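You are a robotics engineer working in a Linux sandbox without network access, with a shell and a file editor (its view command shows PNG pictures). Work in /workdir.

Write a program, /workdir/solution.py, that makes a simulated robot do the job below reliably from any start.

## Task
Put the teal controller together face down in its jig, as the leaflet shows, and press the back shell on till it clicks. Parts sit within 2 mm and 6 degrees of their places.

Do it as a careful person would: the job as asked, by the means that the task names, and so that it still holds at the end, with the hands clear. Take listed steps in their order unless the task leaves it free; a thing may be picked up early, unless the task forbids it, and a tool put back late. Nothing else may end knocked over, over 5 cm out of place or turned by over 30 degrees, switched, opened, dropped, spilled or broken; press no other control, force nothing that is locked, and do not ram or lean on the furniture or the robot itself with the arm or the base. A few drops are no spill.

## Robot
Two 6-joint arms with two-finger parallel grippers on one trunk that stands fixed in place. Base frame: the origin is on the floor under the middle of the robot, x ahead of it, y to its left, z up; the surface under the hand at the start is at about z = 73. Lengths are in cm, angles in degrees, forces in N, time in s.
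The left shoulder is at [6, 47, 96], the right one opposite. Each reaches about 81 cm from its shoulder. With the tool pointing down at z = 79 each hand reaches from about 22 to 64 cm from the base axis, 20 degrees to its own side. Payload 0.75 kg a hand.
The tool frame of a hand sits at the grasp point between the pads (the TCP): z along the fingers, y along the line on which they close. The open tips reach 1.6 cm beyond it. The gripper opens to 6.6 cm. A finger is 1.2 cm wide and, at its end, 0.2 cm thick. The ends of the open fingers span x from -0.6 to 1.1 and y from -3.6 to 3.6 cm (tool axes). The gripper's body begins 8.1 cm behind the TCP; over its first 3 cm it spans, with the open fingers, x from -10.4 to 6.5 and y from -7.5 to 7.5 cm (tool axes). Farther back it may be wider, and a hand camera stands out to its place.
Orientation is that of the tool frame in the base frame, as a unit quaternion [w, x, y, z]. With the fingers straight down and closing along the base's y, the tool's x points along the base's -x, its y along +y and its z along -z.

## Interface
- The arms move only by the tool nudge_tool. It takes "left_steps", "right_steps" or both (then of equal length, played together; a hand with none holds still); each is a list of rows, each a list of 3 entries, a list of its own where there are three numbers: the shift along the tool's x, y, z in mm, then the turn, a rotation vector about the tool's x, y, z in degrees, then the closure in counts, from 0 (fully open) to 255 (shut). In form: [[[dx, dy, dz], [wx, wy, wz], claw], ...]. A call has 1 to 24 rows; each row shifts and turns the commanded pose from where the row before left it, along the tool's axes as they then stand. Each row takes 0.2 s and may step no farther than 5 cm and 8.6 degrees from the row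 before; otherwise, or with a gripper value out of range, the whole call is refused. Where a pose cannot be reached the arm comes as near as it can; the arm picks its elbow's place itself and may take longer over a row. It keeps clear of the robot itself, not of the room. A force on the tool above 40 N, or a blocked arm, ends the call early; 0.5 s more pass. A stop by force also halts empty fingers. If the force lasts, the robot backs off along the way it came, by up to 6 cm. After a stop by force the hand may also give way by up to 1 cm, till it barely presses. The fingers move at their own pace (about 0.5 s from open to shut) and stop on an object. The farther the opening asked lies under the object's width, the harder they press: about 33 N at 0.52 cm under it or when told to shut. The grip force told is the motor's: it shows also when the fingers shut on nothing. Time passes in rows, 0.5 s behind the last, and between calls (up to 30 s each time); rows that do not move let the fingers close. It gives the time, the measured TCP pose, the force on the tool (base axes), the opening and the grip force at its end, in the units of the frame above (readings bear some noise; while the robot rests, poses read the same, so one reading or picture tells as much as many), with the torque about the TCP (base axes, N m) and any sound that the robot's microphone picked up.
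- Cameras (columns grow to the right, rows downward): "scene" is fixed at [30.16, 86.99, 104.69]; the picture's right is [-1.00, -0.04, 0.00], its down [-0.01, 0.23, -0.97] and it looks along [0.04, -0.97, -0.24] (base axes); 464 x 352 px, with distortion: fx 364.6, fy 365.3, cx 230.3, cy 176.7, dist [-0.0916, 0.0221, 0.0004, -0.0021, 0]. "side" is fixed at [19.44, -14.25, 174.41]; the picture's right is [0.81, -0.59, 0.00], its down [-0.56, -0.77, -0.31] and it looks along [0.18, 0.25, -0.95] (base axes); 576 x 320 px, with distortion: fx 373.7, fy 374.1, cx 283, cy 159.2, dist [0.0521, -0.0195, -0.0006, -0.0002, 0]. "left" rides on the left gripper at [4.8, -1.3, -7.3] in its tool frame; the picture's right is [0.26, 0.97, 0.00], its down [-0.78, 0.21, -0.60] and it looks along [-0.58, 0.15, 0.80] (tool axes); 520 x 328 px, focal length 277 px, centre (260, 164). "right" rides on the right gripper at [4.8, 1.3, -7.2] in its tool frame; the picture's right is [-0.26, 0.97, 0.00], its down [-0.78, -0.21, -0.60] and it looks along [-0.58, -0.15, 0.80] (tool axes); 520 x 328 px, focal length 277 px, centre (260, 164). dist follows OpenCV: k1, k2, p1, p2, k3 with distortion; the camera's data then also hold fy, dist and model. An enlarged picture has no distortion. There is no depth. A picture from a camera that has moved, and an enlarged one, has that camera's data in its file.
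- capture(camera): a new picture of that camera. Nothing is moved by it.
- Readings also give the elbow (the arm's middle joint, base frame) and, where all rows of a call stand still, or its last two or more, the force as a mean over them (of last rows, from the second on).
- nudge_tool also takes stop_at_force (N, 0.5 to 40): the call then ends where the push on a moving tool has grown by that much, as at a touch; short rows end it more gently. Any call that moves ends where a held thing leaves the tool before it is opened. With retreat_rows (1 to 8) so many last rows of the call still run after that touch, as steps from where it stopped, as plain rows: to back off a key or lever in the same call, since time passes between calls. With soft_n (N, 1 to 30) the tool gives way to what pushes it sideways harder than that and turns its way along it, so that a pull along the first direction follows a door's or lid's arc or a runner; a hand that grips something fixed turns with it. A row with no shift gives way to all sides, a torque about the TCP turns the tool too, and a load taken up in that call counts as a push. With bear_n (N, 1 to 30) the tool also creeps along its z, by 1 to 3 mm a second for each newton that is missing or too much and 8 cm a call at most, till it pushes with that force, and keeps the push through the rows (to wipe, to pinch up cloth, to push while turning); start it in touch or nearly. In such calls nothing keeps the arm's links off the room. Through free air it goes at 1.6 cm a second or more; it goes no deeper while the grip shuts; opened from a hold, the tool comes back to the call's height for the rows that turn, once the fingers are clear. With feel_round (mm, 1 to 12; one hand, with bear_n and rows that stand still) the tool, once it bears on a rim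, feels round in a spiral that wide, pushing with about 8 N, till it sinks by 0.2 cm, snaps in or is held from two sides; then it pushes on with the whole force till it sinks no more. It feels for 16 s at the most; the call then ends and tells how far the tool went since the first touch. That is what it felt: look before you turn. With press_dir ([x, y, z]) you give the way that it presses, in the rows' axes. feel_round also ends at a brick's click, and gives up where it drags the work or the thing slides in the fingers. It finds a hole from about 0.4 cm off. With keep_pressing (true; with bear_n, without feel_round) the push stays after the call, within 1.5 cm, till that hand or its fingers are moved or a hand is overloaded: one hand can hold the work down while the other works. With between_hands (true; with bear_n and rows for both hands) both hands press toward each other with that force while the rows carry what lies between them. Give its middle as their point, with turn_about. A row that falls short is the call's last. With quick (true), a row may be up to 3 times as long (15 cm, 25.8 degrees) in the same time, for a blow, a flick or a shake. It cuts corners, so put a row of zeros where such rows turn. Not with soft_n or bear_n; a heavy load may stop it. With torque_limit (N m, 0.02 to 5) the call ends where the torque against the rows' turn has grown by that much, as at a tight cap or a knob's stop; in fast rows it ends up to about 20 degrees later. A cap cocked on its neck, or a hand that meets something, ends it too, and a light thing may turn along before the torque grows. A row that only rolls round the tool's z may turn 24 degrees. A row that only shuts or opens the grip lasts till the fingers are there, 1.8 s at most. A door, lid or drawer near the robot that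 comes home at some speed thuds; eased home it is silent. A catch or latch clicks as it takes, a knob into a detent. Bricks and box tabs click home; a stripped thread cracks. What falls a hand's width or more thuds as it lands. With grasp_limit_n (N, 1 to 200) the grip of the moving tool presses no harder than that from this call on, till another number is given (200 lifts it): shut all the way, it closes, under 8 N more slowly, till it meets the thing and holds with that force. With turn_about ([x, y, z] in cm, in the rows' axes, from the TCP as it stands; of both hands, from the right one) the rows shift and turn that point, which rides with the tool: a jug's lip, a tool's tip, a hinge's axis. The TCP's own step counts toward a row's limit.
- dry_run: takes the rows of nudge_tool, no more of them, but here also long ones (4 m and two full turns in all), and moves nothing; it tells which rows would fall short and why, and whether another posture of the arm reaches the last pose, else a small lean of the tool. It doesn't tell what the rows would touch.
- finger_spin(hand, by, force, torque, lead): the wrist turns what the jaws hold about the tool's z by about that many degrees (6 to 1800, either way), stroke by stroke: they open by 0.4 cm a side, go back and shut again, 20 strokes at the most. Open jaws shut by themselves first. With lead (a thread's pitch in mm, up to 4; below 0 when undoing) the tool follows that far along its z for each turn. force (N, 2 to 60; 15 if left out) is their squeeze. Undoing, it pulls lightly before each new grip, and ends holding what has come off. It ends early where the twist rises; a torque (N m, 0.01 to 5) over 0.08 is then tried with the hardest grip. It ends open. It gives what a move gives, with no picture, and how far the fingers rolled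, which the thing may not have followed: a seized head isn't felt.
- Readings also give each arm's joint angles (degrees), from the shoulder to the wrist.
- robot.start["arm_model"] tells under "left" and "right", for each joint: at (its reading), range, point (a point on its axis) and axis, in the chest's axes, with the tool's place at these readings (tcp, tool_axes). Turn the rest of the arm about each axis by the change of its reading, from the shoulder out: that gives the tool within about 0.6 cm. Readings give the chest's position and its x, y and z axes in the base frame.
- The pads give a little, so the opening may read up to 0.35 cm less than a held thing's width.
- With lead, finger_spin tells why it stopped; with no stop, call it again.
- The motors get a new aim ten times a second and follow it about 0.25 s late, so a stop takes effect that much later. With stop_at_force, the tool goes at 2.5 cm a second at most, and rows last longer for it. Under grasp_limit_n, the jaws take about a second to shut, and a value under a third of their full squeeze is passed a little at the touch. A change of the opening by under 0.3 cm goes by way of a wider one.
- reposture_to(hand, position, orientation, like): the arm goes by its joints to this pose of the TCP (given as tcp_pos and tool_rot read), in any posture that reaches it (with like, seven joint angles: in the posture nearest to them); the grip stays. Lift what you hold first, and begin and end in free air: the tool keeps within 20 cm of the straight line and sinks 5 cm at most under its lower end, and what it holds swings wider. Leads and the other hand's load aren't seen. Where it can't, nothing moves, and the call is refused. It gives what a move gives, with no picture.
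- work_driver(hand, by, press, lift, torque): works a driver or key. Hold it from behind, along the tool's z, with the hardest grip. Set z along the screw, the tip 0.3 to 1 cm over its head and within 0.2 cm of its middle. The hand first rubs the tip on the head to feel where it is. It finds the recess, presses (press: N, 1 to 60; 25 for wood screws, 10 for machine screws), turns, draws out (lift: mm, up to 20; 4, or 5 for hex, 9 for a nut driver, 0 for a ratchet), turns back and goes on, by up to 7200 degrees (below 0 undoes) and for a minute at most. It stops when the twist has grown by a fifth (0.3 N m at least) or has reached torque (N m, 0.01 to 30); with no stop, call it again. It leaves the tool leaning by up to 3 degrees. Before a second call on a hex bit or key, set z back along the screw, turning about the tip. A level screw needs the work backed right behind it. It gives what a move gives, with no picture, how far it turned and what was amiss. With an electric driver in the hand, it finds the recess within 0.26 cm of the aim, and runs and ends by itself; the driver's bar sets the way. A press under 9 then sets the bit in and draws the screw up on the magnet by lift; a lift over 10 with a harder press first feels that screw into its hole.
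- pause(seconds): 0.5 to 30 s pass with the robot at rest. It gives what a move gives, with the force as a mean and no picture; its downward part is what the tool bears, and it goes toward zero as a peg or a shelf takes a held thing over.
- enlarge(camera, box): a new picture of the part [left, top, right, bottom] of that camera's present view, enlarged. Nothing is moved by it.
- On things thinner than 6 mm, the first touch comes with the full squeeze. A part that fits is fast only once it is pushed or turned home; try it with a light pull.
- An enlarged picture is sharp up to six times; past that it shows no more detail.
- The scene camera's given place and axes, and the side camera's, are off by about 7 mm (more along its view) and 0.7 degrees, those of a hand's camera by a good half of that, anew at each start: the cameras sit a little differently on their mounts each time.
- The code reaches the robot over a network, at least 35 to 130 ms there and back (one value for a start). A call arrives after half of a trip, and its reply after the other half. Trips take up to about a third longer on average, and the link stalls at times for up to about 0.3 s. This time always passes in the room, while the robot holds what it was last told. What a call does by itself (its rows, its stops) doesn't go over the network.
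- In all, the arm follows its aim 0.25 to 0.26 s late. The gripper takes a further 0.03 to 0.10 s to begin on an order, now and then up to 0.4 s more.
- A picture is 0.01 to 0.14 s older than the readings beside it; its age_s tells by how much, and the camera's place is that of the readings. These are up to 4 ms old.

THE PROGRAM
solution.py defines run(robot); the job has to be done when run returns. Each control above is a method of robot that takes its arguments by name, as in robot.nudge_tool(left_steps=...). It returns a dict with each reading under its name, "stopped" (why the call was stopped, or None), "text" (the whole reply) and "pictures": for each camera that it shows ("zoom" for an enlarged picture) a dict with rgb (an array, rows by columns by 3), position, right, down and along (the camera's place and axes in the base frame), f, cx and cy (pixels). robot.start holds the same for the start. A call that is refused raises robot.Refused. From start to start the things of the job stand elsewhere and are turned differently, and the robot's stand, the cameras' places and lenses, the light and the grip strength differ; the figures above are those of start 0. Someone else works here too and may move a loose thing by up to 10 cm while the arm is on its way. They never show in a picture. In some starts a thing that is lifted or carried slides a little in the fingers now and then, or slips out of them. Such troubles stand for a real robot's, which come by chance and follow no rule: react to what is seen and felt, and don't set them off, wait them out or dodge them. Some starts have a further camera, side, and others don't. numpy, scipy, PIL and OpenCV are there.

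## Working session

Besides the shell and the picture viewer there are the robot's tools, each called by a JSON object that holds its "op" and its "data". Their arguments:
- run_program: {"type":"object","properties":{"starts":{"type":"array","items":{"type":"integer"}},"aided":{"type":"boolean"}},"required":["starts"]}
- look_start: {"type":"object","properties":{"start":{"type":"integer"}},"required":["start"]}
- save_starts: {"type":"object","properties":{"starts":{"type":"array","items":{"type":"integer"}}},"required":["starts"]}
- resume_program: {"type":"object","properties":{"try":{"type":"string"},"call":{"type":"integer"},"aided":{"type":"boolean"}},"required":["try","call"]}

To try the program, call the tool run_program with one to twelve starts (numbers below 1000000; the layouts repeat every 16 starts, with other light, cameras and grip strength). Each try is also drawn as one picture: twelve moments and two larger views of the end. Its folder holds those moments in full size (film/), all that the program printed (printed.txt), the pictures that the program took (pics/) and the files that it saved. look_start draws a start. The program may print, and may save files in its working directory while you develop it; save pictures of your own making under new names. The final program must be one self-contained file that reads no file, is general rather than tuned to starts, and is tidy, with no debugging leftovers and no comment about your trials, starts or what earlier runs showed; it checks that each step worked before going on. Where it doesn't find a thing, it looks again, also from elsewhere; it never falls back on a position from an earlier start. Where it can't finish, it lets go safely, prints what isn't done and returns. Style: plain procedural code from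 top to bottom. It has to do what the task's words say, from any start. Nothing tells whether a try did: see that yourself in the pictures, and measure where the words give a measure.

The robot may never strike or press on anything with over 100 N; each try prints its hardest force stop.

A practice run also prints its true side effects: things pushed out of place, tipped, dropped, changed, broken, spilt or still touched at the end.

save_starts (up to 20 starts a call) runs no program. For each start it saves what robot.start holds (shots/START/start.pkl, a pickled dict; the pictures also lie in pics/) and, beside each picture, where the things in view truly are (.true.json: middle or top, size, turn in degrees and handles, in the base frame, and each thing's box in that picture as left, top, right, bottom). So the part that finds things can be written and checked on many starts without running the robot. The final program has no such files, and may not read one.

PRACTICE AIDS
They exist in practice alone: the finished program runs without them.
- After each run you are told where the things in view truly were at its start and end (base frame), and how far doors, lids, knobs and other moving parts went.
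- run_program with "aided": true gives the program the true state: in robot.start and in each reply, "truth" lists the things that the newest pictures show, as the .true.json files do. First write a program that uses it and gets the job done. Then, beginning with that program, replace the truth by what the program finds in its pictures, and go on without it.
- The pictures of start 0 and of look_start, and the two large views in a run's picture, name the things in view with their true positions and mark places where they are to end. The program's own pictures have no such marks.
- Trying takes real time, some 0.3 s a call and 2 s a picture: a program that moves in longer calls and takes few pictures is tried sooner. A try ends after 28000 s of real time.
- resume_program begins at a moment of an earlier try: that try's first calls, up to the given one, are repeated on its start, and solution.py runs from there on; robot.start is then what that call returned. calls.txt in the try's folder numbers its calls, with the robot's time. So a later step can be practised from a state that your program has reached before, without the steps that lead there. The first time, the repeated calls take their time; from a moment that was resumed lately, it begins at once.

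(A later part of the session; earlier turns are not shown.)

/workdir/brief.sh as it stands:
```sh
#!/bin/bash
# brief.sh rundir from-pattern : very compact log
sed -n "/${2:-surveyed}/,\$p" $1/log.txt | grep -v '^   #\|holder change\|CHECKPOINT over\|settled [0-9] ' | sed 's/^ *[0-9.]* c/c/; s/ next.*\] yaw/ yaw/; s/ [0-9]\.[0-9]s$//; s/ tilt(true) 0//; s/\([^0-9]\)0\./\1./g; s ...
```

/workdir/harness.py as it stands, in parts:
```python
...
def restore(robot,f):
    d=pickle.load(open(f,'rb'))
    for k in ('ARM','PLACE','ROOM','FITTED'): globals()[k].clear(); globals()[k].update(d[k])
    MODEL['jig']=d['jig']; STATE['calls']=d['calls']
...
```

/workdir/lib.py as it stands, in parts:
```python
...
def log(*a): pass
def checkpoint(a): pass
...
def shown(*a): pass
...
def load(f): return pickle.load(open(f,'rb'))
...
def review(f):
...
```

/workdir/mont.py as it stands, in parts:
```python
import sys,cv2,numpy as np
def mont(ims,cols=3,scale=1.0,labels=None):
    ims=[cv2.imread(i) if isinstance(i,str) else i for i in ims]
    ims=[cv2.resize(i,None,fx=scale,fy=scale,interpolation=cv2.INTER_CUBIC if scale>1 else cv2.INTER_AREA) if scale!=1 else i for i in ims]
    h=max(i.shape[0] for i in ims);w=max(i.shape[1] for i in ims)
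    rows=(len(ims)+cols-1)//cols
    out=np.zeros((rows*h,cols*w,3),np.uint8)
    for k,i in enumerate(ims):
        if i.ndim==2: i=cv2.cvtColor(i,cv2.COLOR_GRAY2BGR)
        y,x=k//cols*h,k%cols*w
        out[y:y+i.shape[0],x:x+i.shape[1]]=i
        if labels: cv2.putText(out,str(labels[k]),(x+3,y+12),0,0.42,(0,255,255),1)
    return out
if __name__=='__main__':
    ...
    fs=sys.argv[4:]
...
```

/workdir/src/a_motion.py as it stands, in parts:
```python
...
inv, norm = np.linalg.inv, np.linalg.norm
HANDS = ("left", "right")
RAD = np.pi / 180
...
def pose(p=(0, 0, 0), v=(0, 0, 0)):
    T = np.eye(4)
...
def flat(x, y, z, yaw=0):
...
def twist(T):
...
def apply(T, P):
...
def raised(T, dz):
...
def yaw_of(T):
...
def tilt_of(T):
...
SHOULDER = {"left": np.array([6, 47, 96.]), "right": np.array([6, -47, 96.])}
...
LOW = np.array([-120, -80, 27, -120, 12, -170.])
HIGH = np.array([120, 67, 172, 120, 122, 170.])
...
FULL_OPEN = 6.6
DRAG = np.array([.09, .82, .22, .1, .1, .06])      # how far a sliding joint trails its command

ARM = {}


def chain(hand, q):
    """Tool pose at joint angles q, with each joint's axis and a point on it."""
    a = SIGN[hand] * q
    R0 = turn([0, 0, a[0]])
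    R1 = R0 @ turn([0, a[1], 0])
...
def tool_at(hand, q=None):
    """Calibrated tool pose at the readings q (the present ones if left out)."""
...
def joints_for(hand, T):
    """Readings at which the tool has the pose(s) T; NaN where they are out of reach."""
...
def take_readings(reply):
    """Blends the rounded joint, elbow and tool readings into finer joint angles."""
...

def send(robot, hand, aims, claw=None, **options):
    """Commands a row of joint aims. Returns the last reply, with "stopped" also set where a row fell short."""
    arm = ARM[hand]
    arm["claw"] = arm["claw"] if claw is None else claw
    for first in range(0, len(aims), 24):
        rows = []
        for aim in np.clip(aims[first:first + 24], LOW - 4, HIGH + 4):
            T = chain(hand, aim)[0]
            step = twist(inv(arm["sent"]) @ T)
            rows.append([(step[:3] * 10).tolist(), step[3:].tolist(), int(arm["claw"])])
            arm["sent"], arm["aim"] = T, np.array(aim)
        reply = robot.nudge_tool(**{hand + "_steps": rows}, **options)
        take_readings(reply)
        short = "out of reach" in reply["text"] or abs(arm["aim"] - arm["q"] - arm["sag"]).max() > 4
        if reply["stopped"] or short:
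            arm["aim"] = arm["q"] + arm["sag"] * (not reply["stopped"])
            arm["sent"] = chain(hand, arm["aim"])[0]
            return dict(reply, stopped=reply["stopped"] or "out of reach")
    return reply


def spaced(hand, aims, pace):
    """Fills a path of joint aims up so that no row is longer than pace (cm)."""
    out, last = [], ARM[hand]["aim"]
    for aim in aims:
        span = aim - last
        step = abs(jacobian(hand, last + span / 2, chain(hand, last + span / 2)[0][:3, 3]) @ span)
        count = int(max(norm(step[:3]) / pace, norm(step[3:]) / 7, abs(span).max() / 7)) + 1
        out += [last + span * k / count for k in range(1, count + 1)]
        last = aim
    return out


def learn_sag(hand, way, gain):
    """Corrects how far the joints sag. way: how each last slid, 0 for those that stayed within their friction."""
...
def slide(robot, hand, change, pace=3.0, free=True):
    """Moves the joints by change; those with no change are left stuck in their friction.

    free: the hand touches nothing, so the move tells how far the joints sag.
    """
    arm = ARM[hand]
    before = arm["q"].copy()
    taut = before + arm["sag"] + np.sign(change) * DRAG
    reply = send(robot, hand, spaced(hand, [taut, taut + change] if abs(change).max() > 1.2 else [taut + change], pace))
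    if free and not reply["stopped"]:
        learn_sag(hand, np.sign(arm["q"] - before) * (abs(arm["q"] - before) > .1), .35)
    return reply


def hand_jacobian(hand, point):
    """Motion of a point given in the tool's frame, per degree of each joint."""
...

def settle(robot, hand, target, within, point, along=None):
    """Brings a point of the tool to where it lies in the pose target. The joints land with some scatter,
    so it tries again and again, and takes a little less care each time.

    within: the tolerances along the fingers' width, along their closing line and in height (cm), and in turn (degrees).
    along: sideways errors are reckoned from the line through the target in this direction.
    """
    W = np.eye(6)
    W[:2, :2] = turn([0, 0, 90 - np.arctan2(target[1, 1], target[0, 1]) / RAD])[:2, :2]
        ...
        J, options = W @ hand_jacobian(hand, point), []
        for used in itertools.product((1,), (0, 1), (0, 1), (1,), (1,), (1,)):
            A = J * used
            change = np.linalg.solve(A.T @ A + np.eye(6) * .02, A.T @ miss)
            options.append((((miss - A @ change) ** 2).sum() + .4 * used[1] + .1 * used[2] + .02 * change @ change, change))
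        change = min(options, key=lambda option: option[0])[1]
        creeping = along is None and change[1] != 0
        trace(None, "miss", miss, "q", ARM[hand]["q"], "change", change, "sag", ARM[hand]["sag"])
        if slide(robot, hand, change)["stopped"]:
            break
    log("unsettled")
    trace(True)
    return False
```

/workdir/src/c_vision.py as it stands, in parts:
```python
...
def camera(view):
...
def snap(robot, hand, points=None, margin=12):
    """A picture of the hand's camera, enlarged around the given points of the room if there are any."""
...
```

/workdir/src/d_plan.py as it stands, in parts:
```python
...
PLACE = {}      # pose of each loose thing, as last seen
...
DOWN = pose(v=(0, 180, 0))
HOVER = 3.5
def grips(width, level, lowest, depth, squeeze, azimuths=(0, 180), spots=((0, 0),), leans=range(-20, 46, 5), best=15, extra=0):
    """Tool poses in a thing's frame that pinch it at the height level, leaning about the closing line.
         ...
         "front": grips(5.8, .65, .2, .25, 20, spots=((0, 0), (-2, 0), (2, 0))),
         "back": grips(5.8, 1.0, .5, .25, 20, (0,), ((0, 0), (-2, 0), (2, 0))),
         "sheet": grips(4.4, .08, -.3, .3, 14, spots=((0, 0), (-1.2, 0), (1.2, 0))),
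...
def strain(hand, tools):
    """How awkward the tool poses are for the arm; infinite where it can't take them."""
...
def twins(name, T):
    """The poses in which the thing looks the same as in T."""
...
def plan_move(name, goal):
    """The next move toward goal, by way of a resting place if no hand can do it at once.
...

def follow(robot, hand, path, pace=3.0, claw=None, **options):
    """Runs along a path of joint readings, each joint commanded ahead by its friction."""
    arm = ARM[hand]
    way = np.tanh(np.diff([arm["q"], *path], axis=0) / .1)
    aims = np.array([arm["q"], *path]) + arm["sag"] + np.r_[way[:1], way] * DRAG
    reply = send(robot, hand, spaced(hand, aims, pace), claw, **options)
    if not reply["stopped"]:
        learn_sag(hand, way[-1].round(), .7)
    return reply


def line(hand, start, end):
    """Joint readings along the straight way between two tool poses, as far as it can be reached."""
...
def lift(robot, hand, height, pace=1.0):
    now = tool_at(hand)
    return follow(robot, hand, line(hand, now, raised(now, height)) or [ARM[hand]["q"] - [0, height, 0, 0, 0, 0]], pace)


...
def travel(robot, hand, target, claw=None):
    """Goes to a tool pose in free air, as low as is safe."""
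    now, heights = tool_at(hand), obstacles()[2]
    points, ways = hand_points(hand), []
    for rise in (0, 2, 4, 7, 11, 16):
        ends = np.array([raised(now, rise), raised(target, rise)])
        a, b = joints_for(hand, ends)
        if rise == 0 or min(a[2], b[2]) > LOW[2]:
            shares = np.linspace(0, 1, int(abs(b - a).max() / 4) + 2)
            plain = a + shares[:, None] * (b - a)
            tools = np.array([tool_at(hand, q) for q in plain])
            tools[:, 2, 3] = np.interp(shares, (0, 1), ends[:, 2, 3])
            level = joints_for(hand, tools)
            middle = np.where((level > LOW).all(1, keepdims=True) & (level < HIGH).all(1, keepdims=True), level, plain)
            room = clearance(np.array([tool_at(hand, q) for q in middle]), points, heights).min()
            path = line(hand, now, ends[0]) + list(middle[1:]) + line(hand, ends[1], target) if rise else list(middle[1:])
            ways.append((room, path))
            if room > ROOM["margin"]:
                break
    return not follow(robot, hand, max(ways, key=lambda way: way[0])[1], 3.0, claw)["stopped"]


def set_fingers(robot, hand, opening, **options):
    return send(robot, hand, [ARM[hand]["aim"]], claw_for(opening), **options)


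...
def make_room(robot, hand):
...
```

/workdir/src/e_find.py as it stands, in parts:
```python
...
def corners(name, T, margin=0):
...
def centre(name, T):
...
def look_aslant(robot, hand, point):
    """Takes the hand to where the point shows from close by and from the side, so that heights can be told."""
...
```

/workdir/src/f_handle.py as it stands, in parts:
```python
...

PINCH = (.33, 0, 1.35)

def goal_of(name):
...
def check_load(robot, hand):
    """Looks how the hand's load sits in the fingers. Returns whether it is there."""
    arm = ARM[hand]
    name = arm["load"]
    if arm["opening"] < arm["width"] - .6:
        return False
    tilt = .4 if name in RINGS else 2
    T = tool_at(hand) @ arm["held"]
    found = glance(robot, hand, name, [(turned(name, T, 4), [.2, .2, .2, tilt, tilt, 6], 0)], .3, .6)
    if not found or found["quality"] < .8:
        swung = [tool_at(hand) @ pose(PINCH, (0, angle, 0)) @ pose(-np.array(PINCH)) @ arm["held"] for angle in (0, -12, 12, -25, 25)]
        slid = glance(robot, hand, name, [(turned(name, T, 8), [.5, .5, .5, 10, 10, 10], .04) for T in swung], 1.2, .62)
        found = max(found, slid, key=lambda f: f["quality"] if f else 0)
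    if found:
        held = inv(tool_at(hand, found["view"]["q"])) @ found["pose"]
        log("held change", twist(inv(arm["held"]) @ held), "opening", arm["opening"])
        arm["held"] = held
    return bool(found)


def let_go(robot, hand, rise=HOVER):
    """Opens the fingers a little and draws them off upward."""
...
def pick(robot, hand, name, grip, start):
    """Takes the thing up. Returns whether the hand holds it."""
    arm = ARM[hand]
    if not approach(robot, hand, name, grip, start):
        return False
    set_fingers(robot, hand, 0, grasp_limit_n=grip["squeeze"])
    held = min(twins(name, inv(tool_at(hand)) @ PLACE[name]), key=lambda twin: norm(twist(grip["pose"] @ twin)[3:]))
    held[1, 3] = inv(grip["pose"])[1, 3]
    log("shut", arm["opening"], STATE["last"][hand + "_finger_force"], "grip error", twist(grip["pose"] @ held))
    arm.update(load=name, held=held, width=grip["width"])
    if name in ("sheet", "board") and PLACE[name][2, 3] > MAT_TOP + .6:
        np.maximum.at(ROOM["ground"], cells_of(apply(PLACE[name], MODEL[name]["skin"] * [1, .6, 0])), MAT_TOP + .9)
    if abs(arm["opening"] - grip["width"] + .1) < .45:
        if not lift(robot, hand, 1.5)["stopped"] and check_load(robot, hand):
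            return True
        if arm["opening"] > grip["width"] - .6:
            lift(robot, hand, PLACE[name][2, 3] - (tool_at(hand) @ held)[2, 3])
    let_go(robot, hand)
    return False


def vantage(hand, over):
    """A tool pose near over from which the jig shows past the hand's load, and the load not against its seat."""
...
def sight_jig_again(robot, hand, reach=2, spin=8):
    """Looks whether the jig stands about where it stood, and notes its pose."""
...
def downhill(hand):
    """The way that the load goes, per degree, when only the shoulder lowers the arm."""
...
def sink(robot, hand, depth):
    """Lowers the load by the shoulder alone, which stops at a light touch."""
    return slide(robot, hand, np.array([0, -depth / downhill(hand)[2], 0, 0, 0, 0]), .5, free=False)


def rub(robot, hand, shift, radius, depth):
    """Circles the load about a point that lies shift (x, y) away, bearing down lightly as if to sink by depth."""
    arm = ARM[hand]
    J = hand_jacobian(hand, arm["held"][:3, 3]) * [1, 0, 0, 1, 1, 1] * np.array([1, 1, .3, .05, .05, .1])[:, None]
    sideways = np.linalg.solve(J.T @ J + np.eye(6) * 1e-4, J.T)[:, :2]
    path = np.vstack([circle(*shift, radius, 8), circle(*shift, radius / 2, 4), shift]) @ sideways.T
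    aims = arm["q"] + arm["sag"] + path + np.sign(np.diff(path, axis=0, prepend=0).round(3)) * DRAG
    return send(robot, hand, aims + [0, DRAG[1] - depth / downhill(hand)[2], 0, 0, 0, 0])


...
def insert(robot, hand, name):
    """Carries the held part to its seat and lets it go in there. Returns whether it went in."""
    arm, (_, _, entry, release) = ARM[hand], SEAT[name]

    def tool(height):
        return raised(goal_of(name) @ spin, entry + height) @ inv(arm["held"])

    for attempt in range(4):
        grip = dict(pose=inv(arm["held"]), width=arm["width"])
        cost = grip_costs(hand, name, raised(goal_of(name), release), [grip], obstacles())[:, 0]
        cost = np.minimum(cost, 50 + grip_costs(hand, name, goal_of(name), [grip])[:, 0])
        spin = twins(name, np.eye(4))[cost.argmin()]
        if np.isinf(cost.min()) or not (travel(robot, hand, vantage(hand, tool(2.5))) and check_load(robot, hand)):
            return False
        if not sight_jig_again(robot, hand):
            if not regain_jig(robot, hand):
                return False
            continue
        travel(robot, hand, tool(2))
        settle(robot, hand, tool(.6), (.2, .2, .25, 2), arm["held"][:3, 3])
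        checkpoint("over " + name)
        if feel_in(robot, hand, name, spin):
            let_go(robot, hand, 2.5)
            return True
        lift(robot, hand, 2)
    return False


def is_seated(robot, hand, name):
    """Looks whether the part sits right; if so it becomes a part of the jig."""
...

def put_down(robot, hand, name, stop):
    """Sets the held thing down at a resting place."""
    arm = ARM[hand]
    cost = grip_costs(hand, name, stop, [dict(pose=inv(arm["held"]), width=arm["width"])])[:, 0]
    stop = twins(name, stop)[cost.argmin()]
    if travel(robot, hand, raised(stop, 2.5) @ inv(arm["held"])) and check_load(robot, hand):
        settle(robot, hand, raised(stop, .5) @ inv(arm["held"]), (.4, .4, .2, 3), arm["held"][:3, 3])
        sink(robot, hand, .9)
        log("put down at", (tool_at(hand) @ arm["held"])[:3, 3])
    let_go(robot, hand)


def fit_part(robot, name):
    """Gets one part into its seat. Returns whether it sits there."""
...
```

View /workdir/v/a.png

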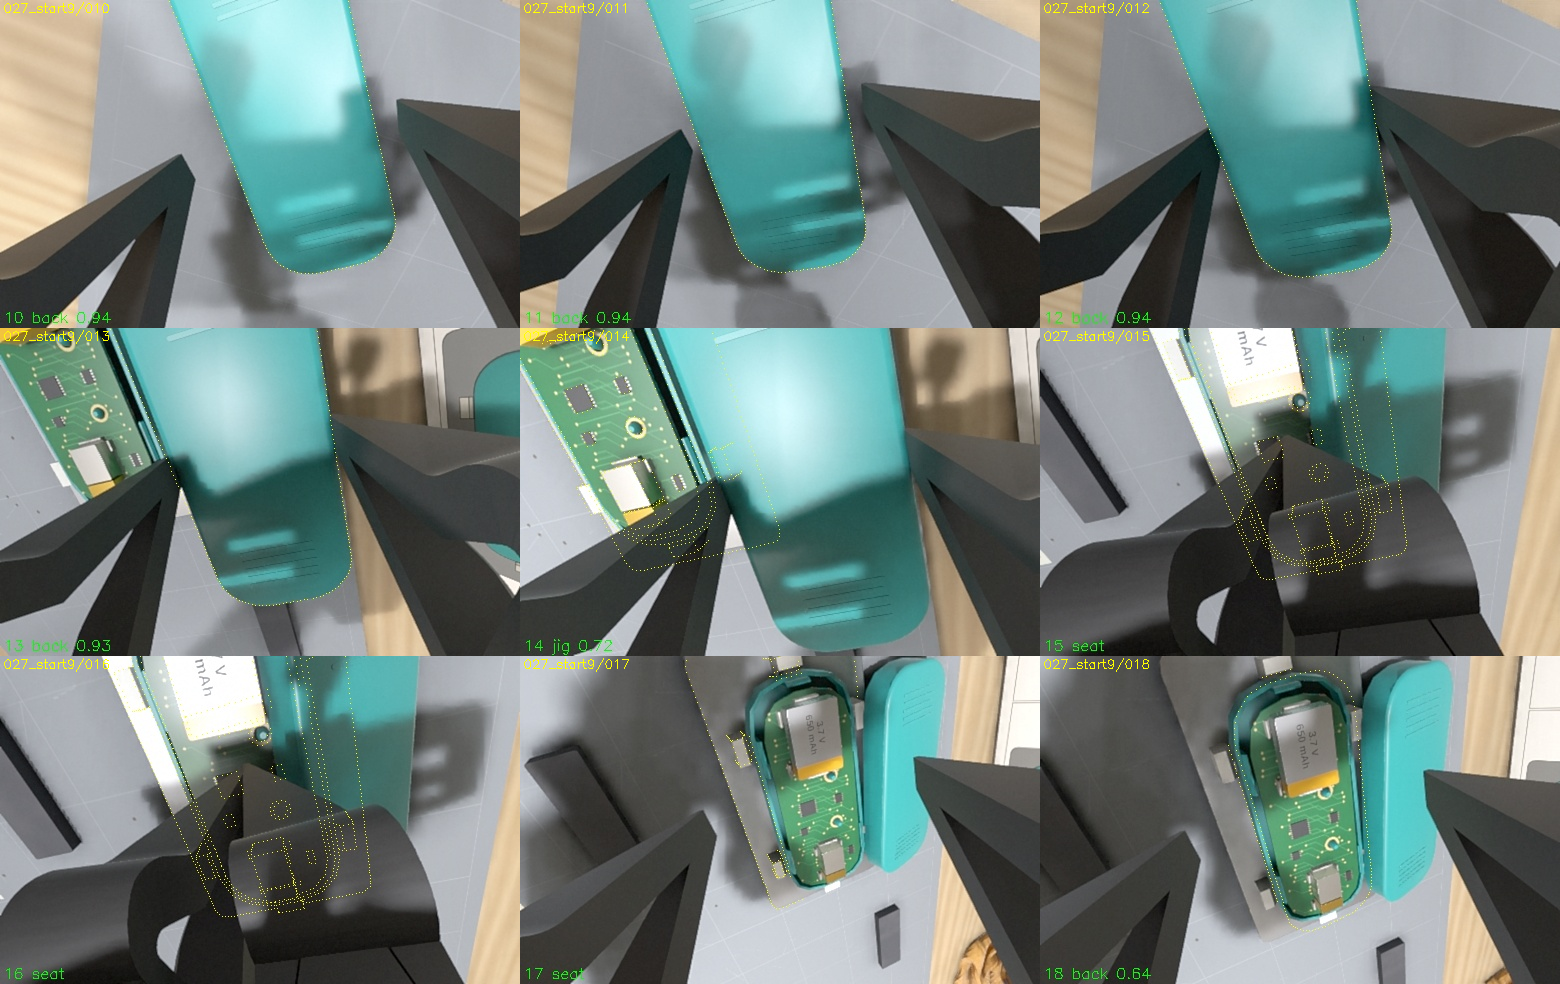

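```bash
cd /workdir; python3 - <<'E'
from lib import *
for n in (11,12,13):
    d=load('runs/027_start9/o/%03d.pkl'%n); d,v=review('runs/027_start9/o/%03d.pkl'%n); print(d['truth'],apply(tool_at('right',v['q']),[.35,0,1.6]))
p='src/a_motion.py'; s=open(p).read()
s=s.replace('''ARM = {}

''','''ARM = {}


class Mishap(Exception):
    """A move didn't go as planned: the hand was stopped, or its load slipped out."""

''')
a=s.index('def send('); b=s.index('def spaced')
s=s[:a]+'''def send(robot, hand, aims, claw=None, **options):
    """Commands a row of joint aims and returns the last reply."""
    arm = ARM[hand]
    arm["claw"] = arm["claw"] if claw is None else claw
    for first in range(0, len(aims), 24):
        rows = []
        for aim in np.clip(aims[first:first + 24], LOW - 4, HIGH + 4):
            T = chain(hand, aim)[0]
            step = twist(inv(arm["sent"]) @ T)
            rows.append([(step[:3] * 10).tolist(), step[3:].tolist(), int(arm["claw"])])
            arm["sent"], arm["aim"] = T, aim
        reply = robot.nudge_tool(**{hand + "_steps": rows}, **options)
        take_readings(reply)
        astray = "out of reach" in reply["text"] or abs(arm["aim"] - arm["q"] - arm["sag"]).max() > 4
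        if reply["stopped"] or astray or "bear_n" in options:
            arm["aim"] = arm["q"] + arm["sag"] * (not reply["stopped"])
            arm["sent"] = chain(hand, arm["aim"])[0]
        if "bear_n" not in options and (reply["stopped"] or astray or has_slipped(hand)):
            raise Mishap(hand)
    return reply


def has_slipped(hand):
    return bool(ARM[hand]["load"]) and ARM[hand]["opening"] < ARM[hand]["width"] - .7


'''+s[b:]
s=s.replace('''    reply = send(robot, hand, spaced(hand, [taut, taut + change] if abs(change).max() > 1.2 else [taut + change], pace))
    if free and not reply["stopped"]:
        learn_sag(hand, np.sign(arm["q"] - before) * (abs(arm["q"] - before) > .1), .35)
    return reply
''','''    send(robot, hand, spaced(hand, [taut, taut + change] if abs(change).max() > 1.2 else [taut + change], pace))
    if free:
        learn_sag(hand, np.sign(arm["q"] - before) * (abs(arm["q"] - before) > .1), .35)
''')
s=s.replace('''        if slide(robot, hand, change)["stopped"]:
            break
''','''        slide(robot, hand, change)
''')
open(p,'w').write(s)

p='src/d_plan.py'; s=open(p).read()
s=s.replace('grips(5.8, 1.0, .5, .25, 20, (0,),','grips(5.8, .55, .15, .25, 20, (0,),')
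s=s.replace('''def follow(robot, hand, path, pace=3.0, claw=None, **options):''','''def follow(robot, hand, path, pace=3.0, claw=None):''')
s=s.replace('''    reply = send(robot, hand, spaced(hand, aims, pace), claw, **options)
    if not reply["stopped"]:
        learn_sag(hand, way[-1].round(), .7)
    return reply
''','''    send(robot, hand, spaced(hand, aims, pace), claw)
    learn_sag(hand, way[-1].round(), .7)
''')
s=s.replace('    return follow(robot, hand, line(hand, now, raised','    follow(robot, hand, line(hand, now, raised')
s=s.replace('''    return not follow(robot, hand, max(ways, key=lambda way: way[0])[1], 3.0, claw)["stopped"]''','''    follow(robot, hand, max(ways, key=lambda way: way[0])[1], 3.0, claw)''')
s=s.replace('    return send(robot, hand, [ARM[hand]["aim"]], claw_for','    send(robot, hand, [ARM[hand]["aim"]], claw_for')
open(p,'w').write(s)

p='src/f_handle.py'; s=open(p).read()
s=s.replace('''    if arm["opening"] < arm["width"] - .6:
        return False
''','')
s=s.replace('''    if abs(arm["opening"] - grip["width"] + .1) < .45:
        if not lift(robot, hand, 1.5)["stopped"] and check_load(robot, hand):
            return True
        if arm["opening"] > grip["width"] - .6:
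            lift(robot, hand, PLACE[name][2, 3] - (tool_at(hand) @ held)[2, 3])
''','''    if abs(arm["opening"] - grip["width"] + .1) < .45:
        lift(robot, hand, 1.5)
        if check_load(robot, hand):
            return True
        lift(robot, hand, PLACE[name][2, 3] - (tool_at(hand) @ held)[2, 3])
''')
s=s.replace('    return slide(robot, hand, np.array([0, -depth','    slide(robot, hand, np.array([0, -depth').replace('    return send(robot, hand, aims + [0, DRAG','    send(robot, hand, aims + [0, DRAG')
s=s.replace('''        if np.isinf(cost.min()) or not (travel(robot, hand, vantage(hand, tool(2.5))) and check_load(robot, hand)):
            return False
''','''        if np.isinf(cost.min()):
            return False
        travel(robot, hand, vantage(hand, tool(2.5)))
        if not check_load(robot, hand):
            return False
''')
s=s.replace('''    if travel(robot, hand, raised(stop, 2.5) @ inv(arm["held"])) and check_load(robot, hand):
        settle(robot, hand, raised(stop, .5) @ inv(arm["held"]), (.4, .4, .2, 3), arm["held"][:3, 3])
        sink(robot, hand, .9)
        log("put down at", (tool_at(hand) @ arm["held"])[:3, 3])
''','''    travel(robot, hand, raised(stop, 2.5) @ inv(arm["held"]))
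    check_load(robot, hand)
    settle(robot, hand, raised(stop, .5) @ inv(arm["held"]), (.4, .4, .2, 3), arm["held"][:3, 3])
    sink(robot, hand, .9)
    log("put down at", (tool_at(hand) @ arm["held"])[:3, 3])
''')
s=s.replace('''def put_down(''','''def poke(robot, point, force):
    """Presses on a point from above with shut fingers. Returns the hand and the reply at the end of the push."""
    tools = np.array([flat(*point, azimuth) @ DOWN @ pose(v=(0, lean, 0)) @ pose(-np.array(TIP))
                      for azimuth in range(0, 360, 15) for lean in range(-30, 41, 5)])
    costs = [strain(hand, tools) + strain(hand, raised(tools, HOVER)) / 4 + 30 * (1 + tools[:, 2, 2])
             + norm(joints_for(hand, tools) - ARM[hand]["q"], axis=1) / 100 for hand in HANDS]
    k, best = np.unravel_index(np.nan_to_num(costs, nan=np.inf).argmin(), (2, len(tools)))
    hand, tool = HANDS[k], tools[best]
    make_room(robot, hand)
    travel(robot, hand, raised(tool, 2.5), claw=250)
    last = PLACE["jig"]
    sight_jig_again(robot, hand)
    settle(robot, hand, raised(PLACE["jig"] @ inv(last) @ tool, .4), (.3, .3, .2, 3), TIP)
    reply = send(robot, hand, [ARM[hand]["aim"]] * 20, bear_n=force)
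    log("POKE", force, "lean %.0f" % tilt_of(tool @ DOWN), apply(tool_at(hand), TIP) - point, ARM[hand]["force"], reply["text"])
    lift(robot, hand, HOVER)
    return hand, reply


def put_down(''')
s=s.replace('PINCH = (.33, 0, 1.35)','PINCH, TIP = (.33, 0, 1.35), (.35, 0, 1.6)')
open(p,'w').write(s)
E
cat > exp.py <<'E'
def experiment(robot):
    restore(robot,'/workdir/runs/027_start9/cp427.pkl')
    r=fit_part(robot,'back'); log('RESULT',r,STATE['truth']['back'],STATE['truth']['front'])
    checkpoint('laid')
    for force in (8,18,30):
        hand,_=poke(robot,apply(goal_of('back'),[0,0,1.8]),force)
        look_aslant(robot,hand,centre('jig',PLACE['jig'])); v=snap(robot,hand,corners('jig',PLACE['jig']))
        shown(v,MODEL['jig'],inv(camera(v))@PLACE['jig'],'after %s %s'%(STATE['truth']['back'],STATE['truth']['front']))
E
```

```text
{'name': 'back shell', 'centre': [33.3, -33.7, 74.5], 'size': [14.0, 5.8, 1.7], 'yaw': 35.0, 'tilt': 0, 'foot_top_z': [73.6, 75.3]} [ 33.13 -33.72  75.61]
{'name': 'back shell', 'centre': [33.4, -33.7, 75.4], 'size': [14.0, 5.8, 1.7], 'yaw': 36.0, 'tilt': 0, 'foot_top_z': [74.5, 76.3]} [ 33.5  -33.58  75.97]
{'name': 'back shell', 'centre': [55.0, -10.1, 79.4], 'size': [14.0, 5.8, 1.7], 'yaw': -90.0, 'tilt': 1, 'foot_top_z': [78.4, 80.4]} [54.86 -9.42 79.98]
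```

{"op": "resume_program", "data": {"try": "027_start9", "call": 427, "aided": true}}

```text
start 9: the program ran to its end; ended at 769 s after 81 calls; force stops 1, the hardest at 40 N; side effects: none; picture: runs/028_start9/film.png
truly, at the start (base frame, cm): controller jig middle [47.0, -6.0, 74.5], turned -90.0 degrees; front shell middle [53.1, 17.1, 74.5], turned -77.0 degrees; orange pad button middle [31.1, 4.8, 74.2], turned 148.0 degrees; white pad button middle [27.4, -7.7, 74.2], turned -57.0 degrees; purple pad button middle [39.9, 15.6, 74.2], turned -122.0 degrees; yellow pad button middle [45.8, 7.7, 74.2], turned 35.0 degrees; direction key middle [28.9, 21.0, 74.2], turned -177.0 degrees; rubber key sheet middle [35.5, -4.0, 74.7], turned -94.0 degrees; main board middle [52.5, -25.5, 74.8], turned -97.0 degrees; pouch battery middle [44.4, -26.6, 74.0], turned -20.0 degrees; vibration motor middle [34.0, -14.7, 74.1], turned -150.0 degrees; back shell middle [33.3, -33.7, 74.5], turned 35.0 degrees; project mat middle [43.0, -6.0, 73.7], turned -90.0 degrees
truly, at the end (base frame, cm): controller jig middle [47.1, -5.9, 74.5], turned -90.0 degrees; front shell middle [47.1, -5.8, 75.6], turned -90.0 degrees; main board middle [47.1, -5.7, 76.3], turned -91.0 degrees; back shell middle [47.1, -5.2, 76.7], turned -90.0 degrees; project mat middle [43.0, -6.0, 73.7], turned -90.0 degrees; controller leaflet middle [73.0, -3.9, 86.3], turned -85.0 degrees
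```

```bash
cd /workdir; ./brief.sh runs/028_start9 'PLAN back' 330 | grep -v "^left\|^right_[jeo]\|^chest\|^time\|^right_tool\|^right_wr\|^right_f" | sed "s/'name': '[a-z ]*', //g; s/'size': [^]]*\], //g" | tail -64; python3 mont.py v/a.png 3 1 $(ls runs/028_start9/o/*.jpg | tail -n +4 | head -12)
```

```text
c427 PLAN back .0 right lean 15 5.8
c430 #1 back r r1.5 q .94 s .85 p 1.00 sh .72 yaw 1.6 z .02
c433 #2 back r r.6 q .94 s .85 p 1.00 sh .72 yaw 1.3 z .06
c436 shut 5.7 21.8 grip error [-.01 . -.02 -.03 -.13 .22]
c438 #3 back r r.3 q .94 s .85 p 1.00 sh .57 yaw 36.0 tilt .7 
c438 held change [.05 -.02 .05 .29 .14 -.41] o 5.7
c441 #4 back r r.3 q .95 s .86 p 1.00 sh .58 yaw -88.7 tilt 1.1 
c441 held change [.21 -.03 .07 -1.13 2.48 .18] o 5.7
c442 #5 jig r r2.0 q .70 s .82 p .83 sh .25 yaw -88.2 tilt 3.2 
c442 jig change [.07 .16 .03 1.15 -1.37 .5]
c446 #6 seat change [. -.23 -.01 -.01 . -.02] s .59 sh .02
c449 before [.09 .03 .33]
c450 after [.01 .02 .02] [-5.4 -5. 6.4]
c451 rubbed [.09 .09 -.03] [.8 1. 7.1]
c453 #7 seat change [-. -. . . . -.] s .00 sh .00
c459 before [.04 .03 .32]
c460 after [.01 .1 -.03] [-8. -6.2 4.5]
c461 rubbed [.04 .15 -.08] [-2.4 -2.5 7.1]
c463 #8 seat change [-. -.23 -.01 -.01 .01 -.14] s .64 sh .02
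c466 before [.16 .06 .22]
c467 after [.11 -.07 -.03] [-.7 -1. 3.4]
c468 rubbed [-.03 .05 -.13] [-6.4 -6.5 3.5]
c470 #9 seat change [.04 -.04 .01 .01 -.01 -.32] s .70 sh .02
c476 before [.06 .02 .29]
c477 after [.04 -.02 -.16] [-6.9 -6.6 4.4]
c478 rubbed [.09 .1 -.21] [-5.7 -4.5 4.4]
c479 #10 seat change [.02 .01 . -.02 .01 -.5] s .67 sh .02
c479 s at [.1 .1 -.21]
c479 down [.1 .1 -.21] [-5.7 -4.5 4.4]
c483 #11 under [-.2 .05 -.11 -1.01 2.35 .41] s .75 sh .78
c484 #12 back r r.4 q .90 s .81 p 1.00 sh 1.00 yaw 1.4 z .04
c484 SEATED back [-.39 -.02 . -1.32 .54 .1] -.06
c484 RESULT False {'centre': [47.0, -5.5, 76.7], 'yaw': -90.0, 'tilt': 0, 'foot_top_z': [75.8, 77.5]} {'centre': [47.0, -5.9, 75.6], 'yaw': -90.0, 'tilt': 0, 'foot_top_z': [74.7, 76.6]}
c484 CHECKPOINT laid
c486 #13 jig r r2.0 q .33 s .32 p .53 sh .38 yaw .3 z -.20
c489 POKE 8 lean 5 [.37 .3 .05] [-3.6 -3.3 10.] time_s: 740.8
right_tcp_pos: [47.25, -6.24, 79.0]
right_mean force: [-2.11, -2.26, 8.49]
right joints allow a turn about the tool's z of: [20.0, -320.0]
c492 #14 after {'centre': [47.1, -5.4, 76.7], 'yaw': -90.0, 'tilt': 0, 'foot_top_z': [75.8, 77.5]} {'centre': [47.1, -5.9, 75.6], 'yaw': -90.0, 'tilt': 0, 'foot_top_z': [74.7, 76.6]}
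c494 #15 jig r r2.0 q .31 s .37 p -.12 sh .38 yaw .9 z .01
c497 POKE 18 lean 5 [.39 .51 .03] [-13.3 -12.3 17.8] time_s: 753.4
right_tcp_pos: [47.27, -6.04, 78.98]
right_mean force: [-11.93, -11.64, 15.75]
right joints allow a turn about the tool's z of: [20.0, -320.0]
c498 DEVIATE right aim [44.07 51.02 48.15 1.86 74.8 149.4] q [44.1 55.87 49.42 2.05 72.82 148.83] []
c499 DEVIATE right aim [58.01 46. 55.43 -24.81 67.63 151.19] q [57.96 50.59 56.33 -24.1 65.93 151.55] []
c500 #16 after {'centre': [47.1, -5.3, 76.7], 'yaw': -90.0, 'tilt': 0, 'foot_top_z': [75.8, 77.5]} {'centre': [47.1, -5.8, 75.6], 'yaw': -90.0, 'tilt': 0, 'foot_top_z': [74.7, 76.6]}
c502 #17 jig r r2.0 q .29 s .29 p .55 sh .37 yaw 9.9 z .90
c504 DEVIATE right aim [44.28 52.35 49.23 1.58 73.61 148.99] q [44.19 56.08 50.5 1.68 71.61 148.55] []
c505 STOPPED stopped in row 13 (right hand): the force on the tool passed its limit at 40 N (the readings are from after the stop); the commanded pose is now the measured one
c505 DEVIATE right aim [44.28 52.35 49.23 1.58 73.61 148.99] q [44.24 56.91 49.48 1.67 69.58 148.6] []
c505 POKE 30 lean 5 [.71 .81 .07] [2.3 2. 2.4] time_s: 764.5
right_tcp_pos: [47.59, -5.74, 79.0]
right_mean force: [-12.33, -12.82, 18.17]
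right joints allow a turn about the tool's z of: [20.0, -320.0]
stops so far: 1, the hardest at 40 N
stopped in row 13 (right hand): the force on the tool passed its limit at 40 N (the readings are from after the stop); the commanded pose is now the measured one
c508 #18 after {'centre': [47.1, -5.2, 76.7], 'yaw': -90.0, 'tilt': 0, 'foot_top_z': [75.8, 77.5]} {'centre': [47.1, -5.8, 75.6], 'yaw': -90.0, 'tilt': 0, 'foot_top_z': [74.7, 76.6]}
c508 END
```

View /workdir/v/a.png

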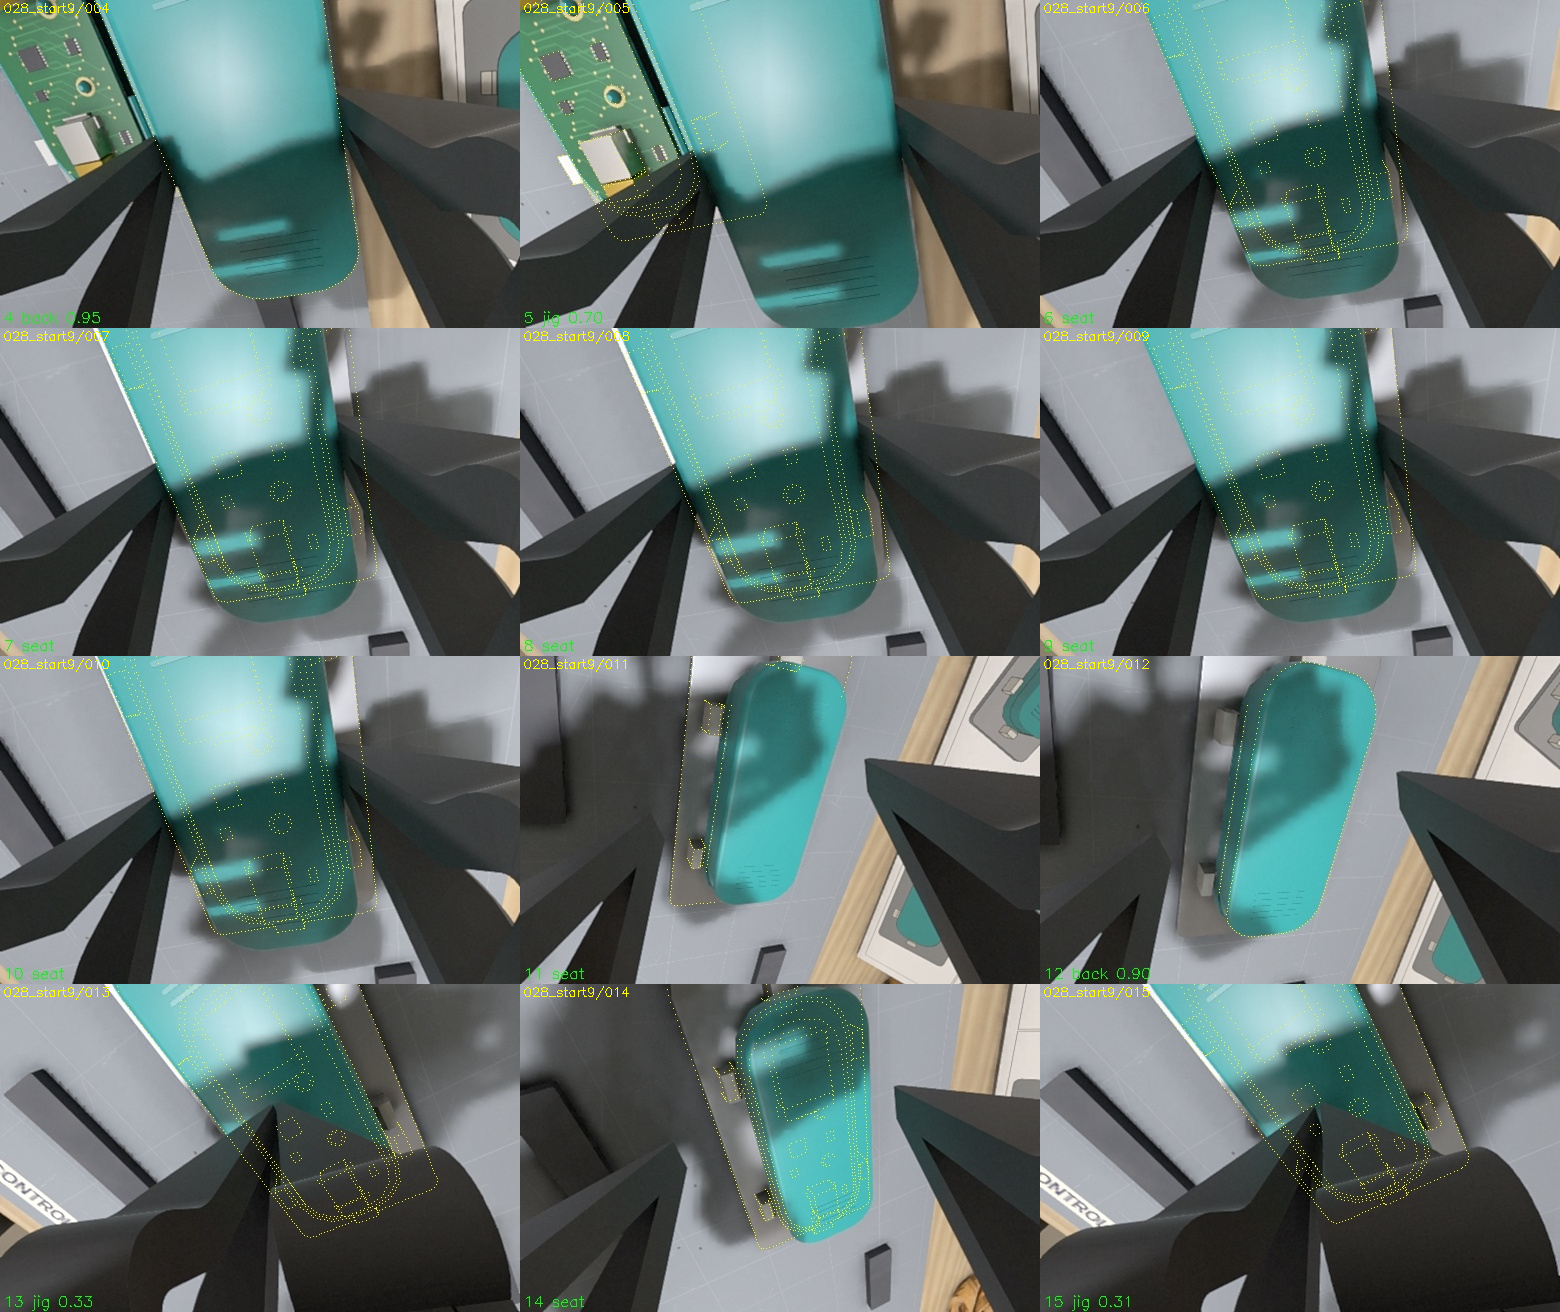

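```bash
cd /workdir; python3 - <<'E'
p='src/a_motion.py'; s=open(p).read()
s=s.replace('def send(robot, hand, aims, claw=None, **options):','def send(robot, hand, aims, claw=None, give=4, **options):')
s=s.replace('''    """Commands a row of joint aims and returns the last reply."""''','''    """Commands a row of joint aims, which the joints may miss by give (degrees). Returns the reply's text."""''')
s=s.replace('''.max() > 4
        if reply["stopped"] or astray or "bear_n" in options:''','''.max() > give
        if reply["stopped"] or astray:''')
s=s.replace('''        if "bear_n" not in options and (reply["stopped"] or astray or has_slipped(hand)):
            raise Mishap(hand)
    return reply
''','''        if reply["stopped"] or astray or has_slipped(hand):
            raise Mishap(hand)
    return reply["text"]
''')
s=s.replace('''# how far a sliding joint trails its command
''','''# how far a sliding joint trails its command
STIFFNESS = np.array([80, 80, 80, 10, 10, 10])     # N m per radian
''')
s=s.replace('''def settle(''','''def bearing(hand, point, force):
    """How far the joints' aims must lead for a point of the tool to push with this force (N, base axes)."""
    lead = hand_jacobian(hand, point)[:3].T @ force / (100 * RAD ** 2 * STIFFNESS)
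    return lead + np.tanh(lead / .1) * DRAG


def settle(''')
open(p,'w').write(s)
E
cat > exp.py <<'E'
def hook(robot,hand):
    arm=ARM[hand]; name='back'
    goal=min(twins(name,goal_of(name)),key=lambda T:norm(twist(inv(T)@tool_at(hand)@arm['held'])[3:]))
    point=arm['held'][:3,3]
    off=lambda:twist(inv(goal)@tool_at(hand)@arm['held'])
    out=-np.sign(inv(goal)[:2,:3]@(SHOULDER[hand]-goal[:3,3]))
    tool=lambda x,y,z,roll: goal@pose((out[0]*x,out[1]*y,z),(-out[1]*roll,0,0))@inv(arm['held'])
    way=downhill(hand)
    settle(robot,hand,pose(way*.35/way[2])@tool(.2,.3,.3,3),(.07,.1,.12,.7),point,way); log('above',off(),out)
    sink(robot,hand,.6); log('sunk',off(),arm['force'])
    down=bearing(hand,point,[0,0,-2])
    for stage in ([(.2,0,3),(.2,-.3,3),(.2,-.6,3)],[(.2,-.6,2),(.2,-.6,1),(.2,-.5,0)],[(0,-.4,0),(-.3,-.4,0),(-.6,-.4,0)],[(-.3,-.2,0),(0,0,0)]):
        aims=[joints_for(hand,tool(x,y,0,r))+arm['sag']+down for x,y,r in stage]
        send(robot,hand,np.repeat(aims,2,0)); log('stage',off(),arm['force'],STATE['truth']['back']['centre'])
    send(robot,hand,[arm['q']+arm['sag']]); log('relaxed',off())
def push(robot,force):
    point=apply(goal_of('back'),[0,0,1.7])
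    tools = np.array([flat(*point, azimuth) @ DOWN @ pose(v=(0, lean, 0)) @ pose(-np.array(TIP)) for azimuth in range(0, 360, 15) for lean in range(-30, 41, 5)])
    hand='right'; arm=ARM[hand]
    cost=strain(hand, tools) + strain(hand, raised(tools, HOVER)) / 4 + 30 * (1 + tools[:, 2, 2]) + norm(joints_for(hand, tools) - ARM[hand]["q"], axis=1) / 100
    tool=tools[np.nan_to_num(cost,nan=np.inf).argmin()]
    travel(robot,hand,raised(tool,2.5),claw=250)
    settle(robot,hand,raised(tool,.4),(.3,.3,.2,3),TIP)
    slide(robot,hand,np.array([0,1,0,0,0,0.]),.5,free=False)
    for F in force:
        text=send(robot,hand,spaced(hand,[arm['q']+arm['sag']+bearing(hand,TIP,[0,0,-F])],.7),give=30)
        log('PUSH',F,apply(tool_at(hand),TIP)-point,arm['force'],STATE['last'][hand+'_wrist_torque'],arm['aim']-arm['q']-arm['sag'],[l for l in text.split('\n') if not l.startswith(('left','right','chest','time'))])
    send(robot,hand,spaced(hand,[arm['q']+arm['sag']],1.5),give=30)
    lift(robot,hand,HOVER)
def experiment(robot):
    restore(robot,'/workdir/runs/028_start9/cp484.pkl')
    for n in range(3):
        rel=twist(inv(PLACE['back'])@PLACE['jig'])
        cost, hand, grip, start, stop = plan_move('back', raised(goal_of('back'), .2)); log('PLAN',cost,hand,rel)
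        if not pick(robot,hand,'back',grip,start): continue
        log('jig was',PLACE['jig'][:3,3],yaw_of(PLACE['jig']))
        B=PLACE['back']; PLACE['jig']=flat(*B[:3,3],yaw_of(B))@flat(*rel[:3],rel[5]); log('jig now',PLACE['jig'][:3,3],yaw_of(PLACE['jig']))
        hook(robot,hand); let_go(robot,hand,2.5)
        r=is_seated(robot,hand,'back'); log('RESULT',r,STATE['truth']['back'],STATE['truth']['front'])
        if r: break
    checkpoint('laid')
    push(robot,(3,6,9,12,15,18,22,26))
    look_aslant(robot,hand,centre('jig',PLACE['jig'])); v=snap(robot,hand,corners('jig',PLACE['jig']))
    shown(v,MODEL['jig'],inv(camera(v))@PLACE['jig'],'after %s %s'%(STATE['truth']['back'],STATE['truth']['front']))
E
```

```text
(no output)
```

{"op": "resume_program", "data": {"try": "028_start9", "call": 484, "aided": true}}

```text
start 9: the program ran to its end; ended at 771 s after 35 calls; force stops 1, the hardest at 41 N; side effects: pad back is still touched; picture: runs/029_start9/film.png
truly, at the start (base frame, cm): controller jig middle [47.0, -6.0, 74.5], turned -90.0 degrees; front shell middle [53.1, 17.1, 74.5], turned -77.0 degrees; orange pad button middle [31.1, 4.8, 74.2], turned 148.0 degrees; white pad button middle [27.4, -7.7, 74.2], turned -57.0 degrees; purple pad button middle [39.9, 15.6, 74.2], turned -122.0 degrees; yellow pad button middle [45.8, 7.7, 74.2], turned 35.0 degrees; direction key middle [28.9, 21.0, 74.2], turned -177.0 degrees; rubber key sheet middle [35.5, -4.0, 74.7], turned -94.0 degrees; main board middle [52.5, -25.5, 74.8], turned -97.0 degrees; pouch battery middle [44.4, -26.6, 74.0], turned -20.0 degrees; vibration motor middle [34.0, -14.7, 74.1], turned -150.0 degrees; back shell middle [33.3, -33.7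, 74.5], turned 35.0 degrees; project mat middle [43.0, -6.0, 73.7], turned -90.0 degrees
truly, at the end (base frame, cm): controller jig middle [47.0, -5.9, 74.5], turned -90.0 degrees; front shell middle [46.9, -6.0, 75.6], turned -90.0 degrees; main board middle [47.0, -5.9, 76.2], turned -90.0 degrees; back shell middle [46.9, -6.0, 76.7], turned -90.0 degrees; project mat middle [43.0, -6.0, 73.7], turned -90.0 degrees; controller leaflet middle [73.0, -3.9, 86.3], turned -85.0 degrees; orange t-shirt middle [73.6, -41.7, 76.2], its own corners (two of the hem, then the upper outer ends) [[74.0, -49.6, 73.1], [73.2, -42.4, 73.1], [83.4, -36.8, 73.1], [65.9, -47.2, 73.1]], the middle of its top edge [75.8, -33.3, 73.5], 20% lying open
CRASH
```

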